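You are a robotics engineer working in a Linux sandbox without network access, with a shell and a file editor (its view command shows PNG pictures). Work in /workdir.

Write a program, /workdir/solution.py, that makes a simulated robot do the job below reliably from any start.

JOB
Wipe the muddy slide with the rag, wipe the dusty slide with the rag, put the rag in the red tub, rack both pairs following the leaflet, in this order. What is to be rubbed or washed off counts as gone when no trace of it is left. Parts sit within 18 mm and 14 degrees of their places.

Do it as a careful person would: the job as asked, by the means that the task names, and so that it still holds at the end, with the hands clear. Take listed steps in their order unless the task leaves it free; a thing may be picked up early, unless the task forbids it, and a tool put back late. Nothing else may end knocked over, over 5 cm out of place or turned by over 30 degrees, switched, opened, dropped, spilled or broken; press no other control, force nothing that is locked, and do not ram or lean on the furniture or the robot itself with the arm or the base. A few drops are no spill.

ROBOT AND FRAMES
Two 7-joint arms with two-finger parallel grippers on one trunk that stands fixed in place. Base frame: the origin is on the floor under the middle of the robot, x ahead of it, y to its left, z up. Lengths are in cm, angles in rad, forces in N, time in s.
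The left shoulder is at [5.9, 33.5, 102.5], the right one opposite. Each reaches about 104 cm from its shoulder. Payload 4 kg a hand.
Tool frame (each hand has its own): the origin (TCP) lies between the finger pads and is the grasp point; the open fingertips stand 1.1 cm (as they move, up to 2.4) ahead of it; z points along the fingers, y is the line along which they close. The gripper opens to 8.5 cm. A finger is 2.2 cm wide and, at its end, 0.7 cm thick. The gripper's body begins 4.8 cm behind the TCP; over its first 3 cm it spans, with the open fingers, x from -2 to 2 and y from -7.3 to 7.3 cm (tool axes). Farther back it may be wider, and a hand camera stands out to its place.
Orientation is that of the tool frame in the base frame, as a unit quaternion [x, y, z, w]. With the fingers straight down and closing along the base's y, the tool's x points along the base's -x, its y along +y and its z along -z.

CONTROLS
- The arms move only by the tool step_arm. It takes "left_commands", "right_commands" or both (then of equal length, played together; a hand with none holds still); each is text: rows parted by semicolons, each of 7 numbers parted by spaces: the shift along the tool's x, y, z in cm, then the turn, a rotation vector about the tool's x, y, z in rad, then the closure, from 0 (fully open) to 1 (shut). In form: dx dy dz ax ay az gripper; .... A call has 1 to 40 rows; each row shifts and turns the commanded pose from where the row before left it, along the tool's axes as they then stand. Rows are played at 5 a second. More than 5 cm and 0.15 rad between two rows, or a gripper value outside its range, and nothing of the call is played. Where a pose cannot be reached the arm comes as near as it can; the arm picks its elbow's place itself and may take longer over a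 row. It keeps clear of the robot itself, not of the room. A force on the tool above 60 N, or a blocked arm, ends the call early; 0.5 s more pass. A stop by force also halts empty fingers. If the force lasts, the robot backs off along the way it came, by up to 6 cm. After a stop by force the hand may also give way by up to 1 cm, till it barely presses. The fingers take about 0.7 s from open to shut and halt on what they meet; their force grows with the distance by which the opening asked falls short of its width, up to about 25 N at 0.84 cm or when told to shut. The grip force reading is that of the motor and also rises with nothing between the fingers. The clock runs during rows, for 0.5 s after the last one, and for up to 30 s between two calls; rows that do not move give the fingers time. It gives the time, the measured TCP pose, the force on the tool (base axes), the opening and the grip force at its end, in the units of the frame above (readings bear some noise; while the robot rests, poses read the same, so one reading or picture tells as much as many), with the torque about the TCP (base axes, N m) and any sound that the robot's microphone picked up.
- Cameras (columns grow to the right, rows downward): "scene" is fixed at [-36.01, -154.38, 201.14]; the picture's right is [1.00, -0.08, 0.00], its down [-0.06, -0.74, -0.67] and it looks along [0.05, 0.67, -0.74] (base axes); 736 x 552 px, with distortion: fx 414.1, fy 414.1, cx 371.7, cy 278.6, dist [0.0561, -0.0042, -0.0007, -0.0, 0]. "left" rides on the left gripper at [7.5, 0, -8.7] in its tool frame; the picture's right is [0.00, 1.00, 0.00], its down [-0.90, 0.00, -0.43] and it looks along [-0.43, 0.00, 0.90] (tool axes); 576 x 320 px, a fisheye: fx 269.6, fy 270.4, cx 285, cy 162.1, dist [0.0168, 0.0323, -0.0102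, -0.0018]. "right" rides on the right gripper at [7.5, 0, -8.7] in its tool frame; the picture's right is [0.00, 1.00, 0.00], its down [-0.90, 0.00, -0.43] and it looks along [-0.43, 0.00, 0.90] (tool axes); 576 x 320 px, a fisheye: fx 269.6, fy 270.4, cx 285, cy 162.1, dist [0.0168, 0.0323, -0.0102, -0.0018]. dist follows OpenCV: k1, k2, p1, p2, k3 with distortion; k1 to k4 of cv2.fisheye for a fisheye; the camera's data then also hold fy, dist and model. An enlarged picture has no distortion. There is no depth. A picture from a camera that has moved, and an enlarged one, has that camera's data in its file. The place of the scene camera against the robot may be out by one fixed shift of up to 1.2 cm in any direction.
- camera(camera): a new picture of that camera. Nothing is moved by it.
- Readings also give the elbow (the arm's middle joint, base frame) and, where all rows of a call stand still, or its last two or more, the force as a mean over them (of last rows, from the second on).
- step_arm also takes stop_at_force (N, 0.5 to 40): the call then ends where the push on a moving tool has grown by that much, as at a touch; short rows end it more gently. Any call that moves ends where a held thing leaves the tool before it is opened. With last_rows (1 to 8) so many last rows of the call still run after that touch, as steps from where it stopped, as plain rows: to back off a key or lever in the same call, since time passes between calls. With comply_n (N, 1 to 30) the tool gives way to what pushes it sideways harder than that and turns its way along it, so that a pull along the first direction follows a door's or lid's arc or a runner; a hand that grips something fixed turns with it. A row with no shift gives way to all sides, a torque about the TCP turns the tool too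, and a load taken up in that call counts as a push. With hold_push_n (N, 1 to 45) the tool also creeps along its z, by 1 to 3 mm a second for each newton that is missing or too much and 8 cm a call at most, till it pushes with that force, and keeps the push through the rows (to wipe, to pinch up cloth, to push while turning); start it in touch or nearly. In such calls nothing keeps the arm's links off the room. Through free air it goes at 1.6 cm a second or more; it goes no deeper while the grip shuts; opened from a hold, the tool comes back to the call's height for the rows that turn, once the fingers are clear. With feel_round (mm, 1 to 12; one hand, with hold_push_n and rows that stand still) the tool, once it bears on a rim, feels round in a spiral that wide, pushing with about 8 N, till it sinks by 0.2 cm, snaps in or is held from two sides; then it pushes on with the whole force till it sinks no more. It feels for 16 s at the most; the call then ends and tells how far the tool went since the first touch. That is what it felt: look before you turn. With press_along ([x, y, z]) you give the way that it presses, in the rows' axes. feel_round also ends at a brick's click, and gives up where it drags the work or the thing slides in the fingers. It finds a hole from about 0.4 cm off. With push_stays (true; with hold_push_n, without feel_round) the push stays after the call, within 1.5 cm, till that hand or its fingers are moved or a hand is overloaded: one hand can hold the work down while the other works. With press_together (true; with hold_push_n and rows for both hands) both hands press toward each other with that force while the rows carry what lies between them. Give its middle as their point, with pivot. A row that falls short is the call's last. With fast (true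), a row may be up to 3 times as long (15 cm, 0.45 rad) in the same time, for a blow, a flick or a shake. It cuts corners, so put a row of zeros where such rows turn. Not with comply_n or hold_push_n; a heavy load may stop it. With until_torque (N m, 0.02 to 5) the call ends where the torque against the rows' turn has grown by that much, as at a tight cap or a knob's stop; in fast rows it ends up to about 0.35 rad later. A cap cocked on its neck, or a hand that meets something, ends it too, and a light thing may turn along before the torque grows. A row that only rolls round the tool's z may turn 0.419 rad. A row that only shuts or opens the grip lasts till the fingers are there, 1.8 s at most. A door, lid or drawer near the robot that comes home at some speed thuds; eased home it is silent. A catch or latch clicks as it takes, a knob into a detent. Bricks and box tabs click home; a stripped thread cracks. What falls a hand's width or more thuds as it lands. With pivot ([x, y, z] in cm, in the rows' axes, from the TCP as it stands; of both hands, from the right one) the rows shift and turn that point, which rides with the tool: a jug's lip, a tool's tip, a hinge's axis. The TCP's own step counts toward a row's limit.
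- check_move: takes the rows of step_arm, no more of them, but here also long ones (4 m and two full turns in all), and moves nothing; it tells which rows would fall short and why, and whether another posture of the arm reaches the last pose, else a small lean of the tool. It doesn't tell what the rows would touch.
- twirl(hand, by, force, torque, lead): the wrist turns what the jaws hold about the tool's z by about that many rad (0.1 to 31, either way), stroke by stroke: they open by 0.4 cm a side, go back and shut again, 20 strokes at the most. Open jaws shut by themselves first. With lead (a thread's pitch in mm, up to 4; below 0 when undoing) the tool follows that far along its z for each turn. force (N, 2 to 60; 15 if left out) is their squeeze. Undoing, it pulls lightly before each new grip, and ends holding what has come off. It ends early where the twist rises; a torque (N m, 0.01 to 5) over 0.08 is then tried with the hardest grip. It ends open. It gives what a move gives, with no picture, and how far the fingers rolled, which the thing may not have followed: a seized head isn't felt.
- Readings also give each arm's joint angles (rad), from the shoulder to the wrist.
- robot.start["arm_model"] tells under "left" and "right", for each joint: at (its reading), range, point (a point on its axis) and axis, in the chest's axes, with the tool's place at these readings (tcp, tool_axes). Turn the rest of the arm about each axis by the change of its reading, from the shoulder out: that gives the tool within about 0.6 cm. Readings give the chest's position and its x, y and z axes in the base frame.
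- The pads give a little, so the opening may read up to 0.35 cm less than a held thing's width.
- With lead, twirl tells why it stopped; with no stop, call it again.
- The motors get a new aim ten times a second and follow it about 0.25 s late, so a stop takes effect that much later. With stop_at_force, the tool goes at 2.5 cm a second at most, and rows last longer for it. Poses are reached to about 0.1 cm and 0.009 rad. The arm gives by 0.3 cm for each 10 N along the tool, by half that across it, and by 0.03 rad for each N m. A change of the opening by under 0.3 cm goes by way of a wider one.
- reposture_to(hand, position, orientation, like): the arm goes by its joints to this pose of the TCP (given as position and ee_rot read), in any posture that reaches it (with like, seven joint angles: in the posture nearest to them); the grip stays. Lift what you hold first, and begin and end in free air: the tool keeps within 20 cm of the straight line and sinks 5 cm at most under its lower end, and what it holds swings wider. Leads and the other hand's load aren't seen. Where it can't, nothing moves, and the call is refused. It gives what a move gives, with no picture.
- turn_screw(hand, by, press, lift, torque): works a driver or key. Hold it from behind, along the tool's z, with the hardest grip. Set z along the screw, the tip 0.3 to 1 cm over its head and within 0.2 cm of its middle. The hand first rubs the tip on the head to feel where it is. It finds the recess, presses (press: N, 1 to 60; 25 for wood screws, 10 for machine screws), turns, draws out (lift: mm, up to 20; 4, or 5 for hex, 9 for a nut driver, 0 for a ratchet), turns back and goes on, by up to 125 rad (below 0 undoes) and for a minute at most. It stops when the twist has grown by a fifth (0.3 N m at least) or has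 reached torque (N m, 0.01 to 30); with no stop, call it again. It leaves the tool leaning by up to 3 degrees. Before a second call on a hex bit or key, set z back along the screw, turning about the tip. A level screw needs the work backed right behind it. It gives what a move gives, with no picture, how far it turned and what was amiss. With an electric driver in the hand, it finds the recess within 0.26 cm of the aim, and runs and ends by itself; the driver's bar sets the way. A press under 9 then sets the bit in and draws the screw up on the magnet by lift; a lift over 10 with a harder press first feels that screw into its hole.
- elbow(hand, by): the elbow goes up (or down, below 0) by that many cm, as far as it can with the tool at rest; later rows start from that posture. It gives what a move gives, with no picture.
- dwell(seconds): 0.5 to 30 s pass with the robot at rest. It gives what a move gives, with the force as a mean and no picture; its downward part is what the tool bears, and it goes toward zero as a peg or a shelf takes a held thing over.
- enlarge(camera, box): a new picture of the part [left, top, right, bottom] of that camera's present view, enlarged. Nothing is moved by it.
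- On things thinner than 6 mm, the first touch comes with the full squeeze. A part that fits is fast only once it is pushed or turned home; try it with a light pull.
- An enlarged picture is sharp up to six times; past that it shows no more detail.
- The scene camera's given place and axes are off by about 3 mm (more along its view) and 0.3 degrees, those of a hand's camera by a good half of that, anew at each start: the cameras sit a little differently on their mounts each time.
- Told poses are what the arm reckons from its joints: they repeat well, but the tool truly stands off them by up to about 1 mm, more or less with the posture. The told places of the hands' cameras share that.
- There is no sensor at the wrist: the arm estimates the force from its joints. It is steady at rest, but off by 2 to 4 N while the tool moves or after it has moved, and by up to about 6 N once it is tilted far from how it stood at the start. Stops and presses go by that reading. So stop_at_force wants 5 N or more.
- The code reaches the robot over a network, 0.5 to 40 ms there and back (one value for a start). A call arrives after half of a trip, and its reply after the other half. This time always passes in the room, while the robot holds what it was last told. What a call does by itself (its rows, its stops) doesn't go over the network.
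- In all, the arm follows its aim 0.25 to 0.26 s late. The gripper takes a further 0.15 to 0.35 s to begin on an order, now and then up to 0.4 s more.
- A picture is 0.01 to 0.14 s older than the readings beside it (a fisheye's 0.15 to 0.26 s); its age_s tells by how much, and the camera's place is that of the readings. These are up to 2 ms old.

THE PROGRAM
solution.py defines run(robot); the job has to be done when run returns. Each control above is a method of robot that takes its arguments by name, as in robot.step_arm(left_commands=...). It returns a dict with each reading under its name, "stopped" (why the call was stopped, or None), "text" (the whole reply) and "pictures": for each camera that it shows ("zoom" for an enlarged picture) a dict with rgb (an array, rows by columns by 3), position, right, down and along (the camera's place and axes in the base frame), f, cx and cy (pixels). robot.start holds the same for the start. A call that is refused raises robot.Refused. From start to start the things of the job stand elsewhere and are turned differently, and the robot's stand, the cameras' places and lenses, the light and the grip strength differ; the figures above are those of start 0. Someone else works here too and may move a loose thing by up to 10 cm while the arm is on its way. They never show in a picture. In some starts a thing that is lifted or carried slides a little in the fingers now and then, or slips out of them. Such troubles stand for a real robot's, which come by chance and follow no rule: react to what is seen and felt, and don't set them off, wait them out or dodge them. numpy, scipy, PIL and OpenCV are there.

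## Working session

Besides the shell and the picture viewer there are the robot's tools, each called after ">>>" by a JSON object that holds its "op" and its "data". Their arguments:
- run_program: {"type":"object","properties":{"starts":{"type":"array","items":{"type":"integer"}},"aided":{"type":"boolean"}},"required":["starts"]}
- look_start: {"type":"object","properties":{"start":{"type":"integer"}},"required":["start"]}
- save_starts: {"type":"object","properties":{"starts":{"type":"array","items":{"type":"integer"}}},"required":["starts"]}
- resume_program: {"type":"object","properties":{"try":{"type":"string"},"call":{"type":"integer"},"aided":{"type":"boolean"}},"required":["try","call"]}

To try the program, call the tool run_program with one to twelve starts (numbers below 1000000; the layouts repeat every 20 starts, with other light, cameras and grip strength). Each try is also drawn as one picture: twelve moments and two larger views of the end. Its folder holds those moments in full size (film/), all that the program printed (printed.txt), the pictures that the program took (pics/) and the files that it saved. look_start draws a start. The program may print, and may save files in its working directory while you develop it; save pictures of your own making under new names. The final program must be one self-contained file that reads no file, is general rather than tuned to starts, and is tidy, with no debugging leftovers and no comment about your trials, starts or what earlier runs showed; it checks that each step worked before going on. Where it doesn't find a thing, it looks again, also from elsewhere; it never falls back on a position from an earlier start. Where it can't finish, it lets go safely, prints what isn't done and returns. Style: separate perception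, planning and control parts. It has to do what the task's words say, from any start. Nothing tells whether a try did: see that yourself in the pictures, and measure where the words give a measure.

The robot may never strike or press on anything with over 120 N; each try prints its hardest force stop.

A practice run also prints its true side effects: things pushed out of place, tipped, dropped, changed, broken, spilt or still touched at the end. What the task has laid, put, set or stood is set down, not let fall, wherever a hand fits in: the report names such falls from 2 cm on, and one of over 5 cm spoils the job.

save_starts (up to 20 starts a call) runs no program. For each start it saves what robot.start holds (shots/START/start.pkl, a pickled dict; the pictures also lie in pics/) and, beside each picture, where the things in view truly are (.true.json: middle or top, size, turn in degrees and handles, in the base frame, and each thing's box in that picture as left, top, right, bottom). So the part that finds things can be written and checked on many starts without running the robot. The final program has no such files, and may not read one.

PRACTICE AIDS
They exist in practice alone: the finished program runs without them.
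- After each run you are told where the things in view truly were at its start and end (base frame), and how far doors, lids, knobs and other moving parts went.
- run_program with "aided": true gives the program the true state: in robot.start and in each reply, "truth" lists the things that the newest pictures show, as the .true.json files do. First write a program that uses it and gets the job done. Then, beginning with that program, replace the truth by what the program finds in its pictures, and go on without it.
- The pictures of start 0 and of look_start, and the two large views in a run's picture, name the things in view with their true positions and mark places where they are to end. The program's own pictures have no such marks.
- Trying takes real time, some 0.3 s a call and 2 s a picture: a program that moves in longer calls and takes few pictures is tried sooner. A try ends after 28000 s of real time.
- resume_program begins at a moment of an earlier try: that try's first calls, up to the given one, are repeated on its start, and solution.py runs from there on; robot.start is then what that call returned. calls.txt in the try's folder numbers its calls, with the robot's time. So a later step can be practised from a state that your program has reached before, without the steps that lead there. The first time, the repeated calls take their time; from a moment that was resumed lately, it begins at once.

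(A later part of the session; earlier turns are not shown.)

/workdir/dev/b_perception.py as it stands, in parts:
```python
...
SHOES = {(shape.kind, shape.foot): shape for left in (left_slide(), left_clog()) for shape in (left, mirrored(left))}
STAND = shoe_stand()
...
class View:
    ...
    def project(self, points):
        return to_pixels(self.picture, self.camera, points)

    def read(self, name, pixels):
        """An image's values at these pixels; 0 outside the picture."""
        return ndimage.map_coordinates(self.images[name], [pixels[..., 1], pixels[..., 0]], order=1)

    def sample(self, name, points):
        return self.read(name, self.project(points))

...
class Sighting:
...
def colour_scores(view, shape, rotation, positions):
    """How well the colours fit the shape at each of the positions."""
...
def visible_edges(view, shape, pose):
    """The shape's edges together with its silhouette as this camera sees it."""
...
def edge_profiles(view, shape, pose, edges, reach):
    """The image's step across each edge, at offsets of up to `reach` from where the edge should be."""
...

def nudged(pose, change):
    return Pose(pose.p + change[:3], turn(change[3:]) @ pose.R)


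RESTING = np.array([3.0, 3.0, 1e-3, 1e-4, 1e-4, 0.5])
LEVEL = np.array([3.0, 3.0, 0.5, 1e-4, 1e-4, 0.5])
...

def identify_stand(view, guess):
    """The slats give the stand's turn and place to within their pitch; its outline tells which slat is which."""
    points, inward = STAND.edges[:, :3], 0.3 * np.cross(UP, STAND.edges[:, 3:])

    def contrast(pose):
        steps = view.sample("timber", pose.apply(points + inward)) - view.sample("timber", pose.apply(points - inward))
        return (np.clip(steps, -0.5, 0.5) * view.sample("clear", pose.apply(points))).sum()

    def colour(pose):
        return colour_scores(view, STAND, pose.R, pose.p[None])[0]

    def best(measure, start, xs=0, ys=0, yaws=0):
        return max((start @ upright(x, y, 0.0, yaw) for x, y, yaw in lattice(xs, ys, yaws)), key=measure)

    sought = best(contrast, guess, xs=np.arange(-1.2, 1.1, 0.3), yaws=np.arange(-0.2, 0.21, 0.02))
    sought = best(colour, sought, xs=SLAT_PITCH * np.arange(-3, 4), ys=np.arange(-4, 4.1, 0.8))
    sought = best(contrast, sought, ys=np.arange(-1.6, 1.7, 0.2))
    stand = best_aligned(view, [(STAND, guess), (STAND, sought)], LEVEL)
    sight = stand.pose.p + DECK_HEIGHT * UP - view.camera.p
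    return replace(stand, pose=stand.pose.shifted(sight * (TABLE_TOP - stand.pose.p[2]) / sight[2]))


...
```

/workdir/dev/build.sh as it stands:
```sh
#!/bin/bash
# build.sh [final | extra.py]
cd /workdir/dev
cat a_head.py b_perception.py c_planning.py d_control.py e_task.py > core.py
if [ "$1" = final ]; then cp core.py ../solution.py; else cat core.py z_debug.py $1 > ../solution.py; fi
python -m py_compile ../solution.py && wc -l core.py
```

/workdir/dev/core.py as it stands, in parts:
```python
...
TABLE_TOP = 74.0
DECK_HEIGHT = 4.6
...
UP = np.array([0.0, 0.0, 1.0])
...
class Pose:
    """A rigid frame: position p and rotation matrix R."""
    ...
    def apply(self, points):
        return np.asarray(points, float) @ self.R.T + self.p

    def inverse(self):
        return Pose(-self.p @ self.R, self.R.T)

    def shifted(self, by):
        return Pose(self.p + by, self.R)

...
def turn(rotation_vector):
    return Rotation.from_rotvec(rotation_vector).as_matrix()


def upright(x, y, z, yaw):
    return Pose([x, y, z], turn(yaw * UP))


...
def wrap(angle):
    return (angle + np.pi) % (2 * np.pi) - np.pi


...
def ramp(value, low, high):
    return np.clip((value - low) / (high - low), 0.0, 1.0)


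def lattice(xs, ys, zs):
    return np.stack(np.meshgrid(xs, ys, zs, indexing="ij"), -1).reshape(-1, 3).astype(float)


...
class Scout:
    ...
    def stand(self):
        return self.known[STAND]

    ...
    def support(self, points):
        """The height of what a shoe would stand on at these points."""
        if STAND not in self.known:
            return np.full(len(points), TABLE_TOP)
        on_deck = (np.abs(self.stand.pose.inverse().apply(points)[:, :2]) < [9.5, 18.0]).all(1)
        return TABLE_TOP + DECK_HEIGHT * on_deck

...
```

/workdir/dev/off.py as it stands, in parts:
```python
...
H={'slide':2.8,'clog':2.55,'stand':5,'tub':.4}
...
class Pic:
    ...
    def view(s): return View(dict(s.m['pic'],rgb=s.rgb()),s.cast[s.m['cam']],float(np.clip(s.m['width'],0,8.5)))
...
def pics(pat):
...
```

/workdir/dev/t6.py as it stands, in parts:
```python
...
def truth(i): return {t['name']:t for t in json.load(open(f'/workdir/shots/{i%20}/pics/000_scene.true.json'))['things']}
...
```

View /workdir/pics/v.png

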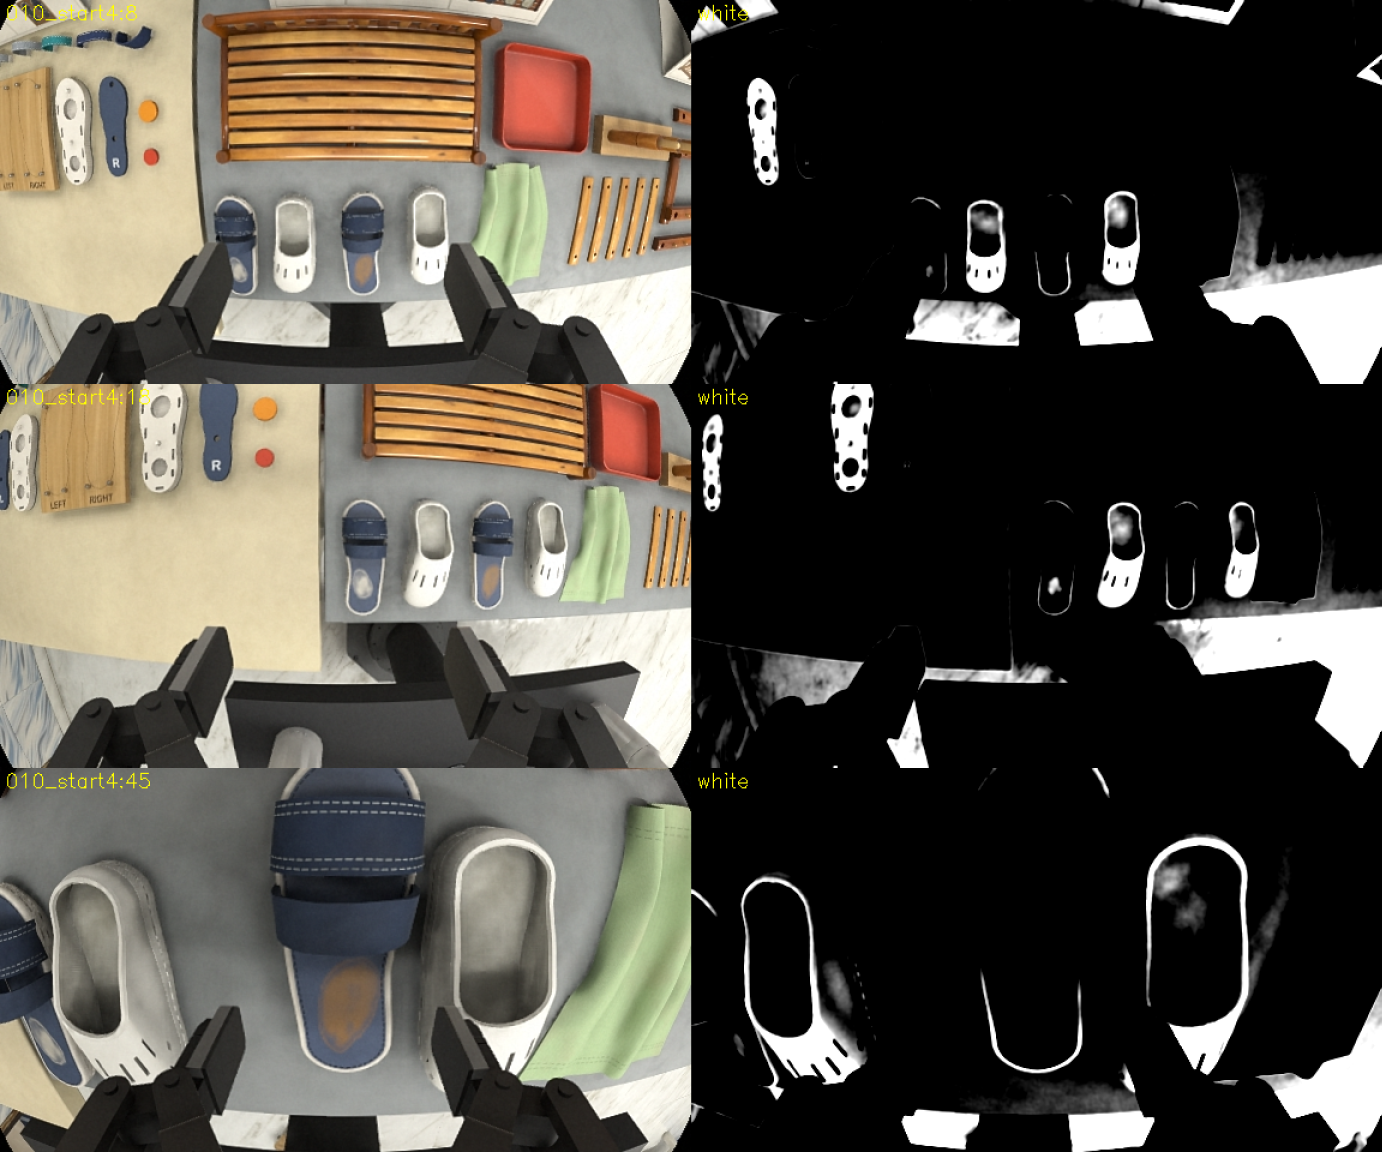

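```bash
cd /workdir/dev; python - <<'E'
s=open('b_perception.py').read()
a=s.index("RESTING = "); b=s.index("def identify_stand")
s=s[:a]+'''# Leeway of a pose in shift and turn: on a known support, level at any height, and lying anyhow.
RESTING = np.array([3.0, 3.0, 1e-3, 1e-4, 1e-4, 0.5])
LEVEL = np.array([3.0, 3.0, 0.5, 1e-4, 1e-4, 0.5])
LOOSE = np.array([3.0, 3.0, 3.0, 0.3, 0.4, 0.5])


def edge_pulls(view, shape, pose, reach):
    """For each edge point: how far off the picture's edge is, how strong it is, and how the pose moves the point."""
    edges = visible_edges(view, shape, pose)
    pixels, leftward, offsets, steps, _ = edge_profiles(view, shape, pose, edges, reach)
    best = np.argmax(steps * (1 - 0.5 * np.abs(offsets) / reach), axis=1)
    arms = edges[:, :3] @ pose.R.T
    moves = (view.project(pose.p + arms + 1e-3 * np.eye(3)[:, None]) - pixels) / 1e-3
    slopes = ((moves * leftward).sum(2) / (leftward ** 2).sum(1).clip(1e-9)).T
    return offsets[best], ramp(steps[np.arange(len(best)), best], 0.04, 0.2), np.c_[slopes, np.cross(arms, slopes)]


def align(view, shape, pose, freedom=RESTING, within=1.0, also=()):
    """Draw a pose onto the edges that a view, and `also` further views, show `within` a distance."""
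    for reach in np.geomspace(within, 0.15, 7):
        pulls = zip(*(edge_pulls(each, shape, pose, reach) for each in (view, *also)))
        offsets, strength, slopes = map(np.concatenate, pulls)
        change = np.zeros(6)
        for spread in (reach, reach / 2, reach / 3):
            weighted = slopes.T * strength / (1 + ((offsets - slopes @ change) / spread) ** 2) ** 2
            change = np.linalg.solve(weighted @ slopes + np.diag((0.6 / freedom) ** 2), weighted @ offsets)
        pose = Pose(pose.p + change[:3], turn(change[3:]) @ pose.R)
    _, _, offsets, steps, clear = edge_profiles(view, shape, pose, visible_edges(view, shape, pose), 0.3)
    miss = np.abs(offsets[np.argmax(steps, axis=1)])
    hits = ramp(steps.max(1), 0.04, 0.14) * (1 - ramp(miss, 0.08, 0.28)) * clear
    colour = colour_scores(view, shape, pose.R, pose.p[None])[0]
    return Sighting(shape, pose, hits.sum() / max(clear.sum(), 15), clear.mean(), colour)


def best_aligned(view, starts, freedom=RESTING):
    return max((align(view, shape, pose, freedom) for shape, pose in starts), key=lambda sighting: sighting.score)


def likely_poses(view, shape, centre, radius, support):
    """Resting poses near a place that colours and edges speak for, best first; `support` gives heights under points."""
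    span = np.arange(-radius, radius + 0.1, 0.9)
    positions = lattice(centre[0] + span, centre[1] + span, 0)
    positions = positions[np.linalg.norm(positions[:, :2] - centre[:2], axis=1) <= radius]
    positions[:, 2] = support(positions)
    probes, middle = shape.patches[::len(shape.patches) // 8], shape.patches.mean(0)
    ranked = []
    for yaw in np.radians(np.arange(0, 360, 12) if shape.foot else np.arange(-40, 41, 8)):
        rotation = turn(yaw * UP)
        trials = positions[view.sample(shape.cue, positions[:, None] + probes @ rotation.T).mean(1) > 0.4]
        scores = colour_scores(view, shape, rotation, trials)
        while len(scores) and scores.max() > 0.25:
            best = trials[np.argmax(scores)]
            ranked.append((scores.max(), Pose(best, rotation)))
            scores[np.linalg.norm(trials - best, axis=1) < 4.0] = 0.0
    poses, sightings = [pose for _, pose in sorted(ranked, key=lambda entry: -entry[0])], []
    while poses and len(sightings) < 7:
        here = [pose for pose in poses if np.linalg.norm(pose.apply(middle) - poses[0].apply(middle)) < 4.0]
        sightings.append(best_aligned(view, [(shape, pose) for pose in here]))
        poses = [pose for pose in poses if pose not in here]
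    return [sighting.pose for sighting in sorted(sightings, key=lambda sighting: -sighting.match * sighting.colour)]


def identify(view, shape, guess):
    """The best sighting near a guess."""
    if shape.foot:
        return identify_shoe(view, shape, guess)
    return identify_stand(view, guess) if shape is STAND else align(view, shape, align(view, shape, guess).pose)


def along_sight(view, pose, point, height):
    """The pose at another height, with a point of its frame still showing at the same place in the view."""
    sight = pose.apply(point) - view.camera.p
    return pose.shifted(sight * (height - pose.p[2]) / sight[2])


def identify_shoe(view, shape, guess):
    """Of either foot and either way round; leaning on something if it does not look like resting level."""
    feet, starts = [SHOES[shape.kind, foot] for foot in ("left", "right")], [(shape, guess)]
    for shoe, rotation in itertools.product(feet, (guess.R, guess.R @ turn(np.pi * UP))):
        trials = guess.apply(lattice(np.arange(-4, 4.1, 0.5), np.arange(-1, 1.1, 0.5), 0))
        best = trials[np.argmax(colour_scores(view, shoe, rotation, trials))]
        starts += [(shoe, Pose(best + shift * rotation[:, 0], rotation)) for shift in (-1.2, 0.0, 1.2)]

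    def settled(starts, freedom):
        pose = best_aligned(view, starts, freedom).pose
        return best_aligned(view, itertools.product(feet, [pose @ upright(0, 0, 0, yaw) for yaw in (0, -0.13, 0.13)]),
                            freedom)

    level = settled(starts, RESTING)
    if not 0.2 < level.score < 0.8:
        return level
    pivot = Pose(3.0 * UP)
    leans = [level.pose @ Pose(pivot.p, turn(lean)) @ pivot.inverse() for lean in lattice([-0.35, 0, 0.35], [-0.45, 0, 0.45], 0)]
    starts = [along_sight(view, pose, pivot.p, TABLE_TOP + height) for pose in leans for height in (2.5, 6.0)]
    leaning = settled(itertools.product(feet, starts), LOOSE)
    return leaning if leaning.score > max(level.score + 0.12, 0.7) else level


'''+s[b:]
s=s.replace('''    sight = stand.pose.p + DECK_HEIGHT * UP - view.camera.p
    return replace(stand, pose=stand.pose.shifted(sight * (TABLE_TOP - stand.pose.p[2]) / sight[2]))
''','''    return replace(stand, pose=along_sight(view, stand.pose, DECK_HEIGHT * UP, TABLE_TOP))
''')
a=s.index("def nudged"); b=s.index("# Leeway")
s=s[:a]+s[b:]
open('b_perception.py','w').write(s)
s=open('off.py').read()
if 'def nudged' not in s: s+='''def nudged(pose,c): return Pose(pose.p+c[:3],turn(c[3:])@pose.R)
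def support_of(st): return lambda P: TABLE_TOP+DECK_HEIGHT*(np.abs(st.inverse().apply(P)[:,:2])<[9.5,18]).all(1)
def err(s,p):
    n=f'{s.shape.foot} {s.shape.kind}'; t=p.truth[n]; return np.r_[s.pose.apply([0,0,H[s.shape.kind]])-t['centre'],np.degrees(wrap(s.pose.yaw-np.radians(t['yaw']))),np.degrees(s.pose.slope)-t['tilt']]
'''
open('off.py','w').write(s)
E
./build.sh; cat > t14.py <<'E'
from off import *
np.set_printoptions(suppress=True,linewidth=200)
# leaning shoes
for run in sys.argv[1:]:
    P=[p for p in pics(run) if p.m['why'][-2:]==['DEV','look']]; Z=[(a,b) for a,b in zip(P,P[1:]) if 'dist' not in b.m['pic']]; first=None
    for a,b in Z[:6]:
        n=min((n for n in b.truth if ' ' in n),key=lambda n:np.linalg.norm(b.view().project(np.array(b.truth[n]['centre']))-288)); sh=SHOES[n.split()[1],'left']
        t0=time.time(); g=likely_poses(a.view(),sh,np.array(b.truth[n]['centre']),16,support_of(a.pose('stand'))); t1=time.time()
        d=[np.linalg.norm((x.p-b.truth[n]['centre'])[:2]) for x in g]; k=next((i for i,x in enumerate(d) if x<4),0)
        s=identify(b.view(),sh,g[k]); print(b.name,n,b.truth[n]['tilt'],'rank',k,len(g),'lvl %.2f'%align(b.view(),s.shape,g[k]).score,s.shape.foot,'%.2f s%.2f'%(s.score,s.seen),err(s,b).round(1),'%.1f %.1f'%(t1-t0,time.time()-t1),end=' ')
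        if first is None: first=(b.view(),s); print()
        else:
            s2=first[1]
            for w in (1.2,.6): s2=align(first[0],s2.shape,s2.pose,LOOSE,w,[b.view()])
            print('| two',err(s2,b).round(1),'%.2f'%s2.match,np.degrees(np.arcsin(s2.pose.R[2,:2])).round())
E
python t14.py 010_start2 010_start4 010_start7 010_start9 010_start12
```

```text
1491 core.py
010_start2:84 left clog 21 rank 1 7 lvl 0.46 left 0.95 s1.00 [ 0.2 -0.   0.1 -0.   0.6] 2.6 1.2 
010_start2:87 left clog 21 rank 1 7 lvl 0.43 left 0.94 s1.00 [ 0.2 -0.1  0.1 -0.4  0.5] 2.7 1.3 | two [ 0.2 -0.   0.1 -0.2  0.2] 0.96 [21.  0.]
010_start2:90 left clog 21 rank 1 7 lvl 0.37 left 0.96 s1.00 [ 0.2 -0.   0.1 -0.4  0.6] 2.8 1.3 | two [ 0.2 -0.   0.1 -0.2  0.7] 0.95 [22.  0.]
010_start2:93 left clog 21 rank 1 7 lvl 0.52 left 0.95 s1.00 [ 0.1  0.   0.2 -0.2  0.2] 2.6 1.3 | two [ 0.2  0.   0.1 -0.1  0.4] 0.95 [21.  0.]
010_start2:96 left clog 21 rank 1 7 lvl 0.40 left 0.96 s1.00 [ 0.2 -0.   0.1 -0.3  0.9] 2.8 1.2 | two [ 0.2 -0.   0.2 -0.2  0.9] 0.96 [22.  0.]
010_start2:99 left clog 21 rank 1 7 lvl 0.48 left 0.93 s1.00 [ 0.1 -0.1  0.2 -0.4  0.3] 2.8 1.2 | two [ 0.2 -0.   0.1 -0.2  0.3] 0.95 [21. -0.]
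010_start4:189 right clog 31 rank 0 7 lvl 0.39 right 0.95 s1.00 [-0.1  0.1 -0.1 -0.6 -0.3] 1.9 1.1 
010_start4:192 right clog 31 rank 1 7 lvl 0.32 right 0.91 s1.00 [-0.1  0.1 -0.  -0.4  0. ] 1.9 1.1 | two [-0.1  0.1 -0.  -0.5 -0. ] 0.94 [31. -0.]
010_start4:196 right clog 31 rank 0 7 lvl 0.34 right 0.98 s1.00 [-0.   0.1  0.1 -0.5  0.2] 2.2 1.3 | two [-0.1  0.1 -0.1 -0.4 -0.2] 0.94 [31. -0.]
010_start4:199 right clog 31 rank 0 7 lvl 0.42 right 0.94 s1.00 [-0.   0.1 -0.  -0.6 -0.5] 2.0 1.3 | two [-0.1  0.1 -0.  -0.6 -0.5] 0.94 [30. -0.]
010_start4:202 right clog 31 rank 0 7 lvl 0.33 right 0.97 s1.00 [-0.   0.1  0.  -0.4 -0.3] 2.4 1.3 | two [-0.   0.1 -0.1 -0.3 -0.5] 0.92 [30. -1.]
010_start4:205 right clog 31 rank 0 7 lvl 0.39 right 0.91 s1.00 [-0.1  0.2 -0.  -0.5 -0.3] 2.3 1.2 | two [-0.1  0.1 -0.1 -0.6 -0.3] 0.94 [31.  0.]
010_start7:58 right slide 24 rank 0 7 lvl 0.70 right 0.94 s1.00 [ 0.2  0.1 -0.4  0.4 -2.2] 0.8 0.6 
010_start7:61 right slide 24 rank 0 7 lvl 0.64 right 0.95 s1.00 [ 0.1  0.3 -0.3  0.9 -1.3] 0.8 0.7 | two [-0.   0.1  0.3 -0.3  2.5] 0.92 [25. -9.]
010_start7:64 right slide 24 rank 0 7 lvl 0.51 left 0.52 s1.00 [-14.2  -1.   -4.6  21.6   0. ] 0.8 0.7 | two [ 0.  -0.   0.1  0.6 -0. ] 0.95 [24. -3.]
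010_start7:67 right slide 24 rank 1 7 lvl 0.44 right 0.50 s1.00 [  1.2  -0.3  -2.9   0.6 -24. ] 0.7 0.6 | two [ 0.1 -0.  -0.   0.7 -0.4] 0.94 [23. -3.]
010_start7:70 right slide 24 rank 0 7 lvl 0.79 right 0.98 s1.00 [ 0.2  0.2 -0.1  0.7 -0.5] 0.7 0.6 | two [0.  0.1 0.  0.2 1.2] 0.95 [23. -9.]
010_start7:74 right slide 24 rank 0 7 lvl 0.84 right 0.83 s1.00 [  1.2  -0.2  -2.9  -0.5 -24. ] 0.8 0.2 | two [0.1 0.2 0.1 0.4 4.9] 0.86 [ 25. -13.]
010_start9:60 right slide 29 rank 0 7 lvl 0.73 right 0.98 s1.00 [ 0.3 -0.  -0.6  0.1  0.8] 0.7 0.6 
010_start9:63 right slide 29 rank 0 6 lvl 0.51 right 0.99 s1.00 [ 0.4 -0.1 -0.7  0.8  2.6] 0.8 0.6 | two [ 0.4 -0.  -0.7  0.2  1.1] 0.98 [11. 27.]
010_start9:66 right slide 29 rank 1 6 lvl 0.36 right 0.98 s1.00 [ 0.3 -0.1 -0.6 -0.4  0.4] 0.7 0.6 | two [ 0.2 -0.  -0.4  0.1  1.7] 0.98 [14. 27.]
010_start9:69 right slide 29 rank 2 7 lvl 0.30 right 0.97 s1.00 [ 0.6  0.3 -0.8  2.2 -4.3] 0.9 0.6 | two [ 0.3 -0.  -0.4  0.2  2.3] 0.96 [14. 28.]
010_start9:72 right slide 29 rank 1 7 lvl 0.37 right 0.80 s1.00 [-1.2 -2.1 -4.8  2.3 -3. ] 0.7 0.6 | two [ 0.2 -0.  -0.4  0.1  1.3] 0.98 [14. 27.]
010_start9:75 right slide 29 rank 0 7 lvl 0.75 right 0.99 s1.00 [ 0.4 -0.2 -0.3 -0.1  2.3] 0.8 0.6 | two [ 0.2 -0.1 -0.3  0.1  3. ] 0.94 [14. 28.]
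010_start12:92 left clog 26 rank 1 7 lvl 0.41 left 0.96 s1.00 [0.1 0.1 0.  0.1 0.5] 2.4 1.1 
010_start12:95 left clog 26 rank 2 7 lvl 0.35 left 0.94 s1.00 [ 0.2  0.1  0.3 -0.2  0.6] 2.6 1.1 | two [ 0.1  0.1  0.2 -0.   0.6] 0.94 [27.  1.]
010_start12:98 left clog 26 rank 0 6 lvl 0.40 left 0.97 s1.00 [ 0.   0.1  0.1 -0.2  0.6] 2.4 1.1 | two [ 0.   0.1  0.1 -0.1  0.6] 0.95 [27.  1.]
010_start12:101 left clog 26 rank 1 7 lvl 0.45 left 0.93 s1.00 [ 0.1 -0.   0.3 -0.1  0.4] 2.4 1.1 | two [0.1 0.1 0.1 0.1 0. ] 0.95 [26.  1.]
010_start12:104 left clog 26 rank 2 7 lvl 0.31 left 0.93 s1.00 [ 0.1  0.1  0.3 -0.   1. ] 2.7 1.3 | two [ 0.1  0.1  0.2 -0.1  0.7] 0.95 [27.  1.]
010_start12:108 left clog 26 rank 1 7 lvl 0.47 left 0.94 s1.00 [-0.   0.1  0.1  0.3  0.2] 2.7 1.3 | two [ 0.   0.1 -0.   0.2  0.4] 0.95 [26.  1.]
```

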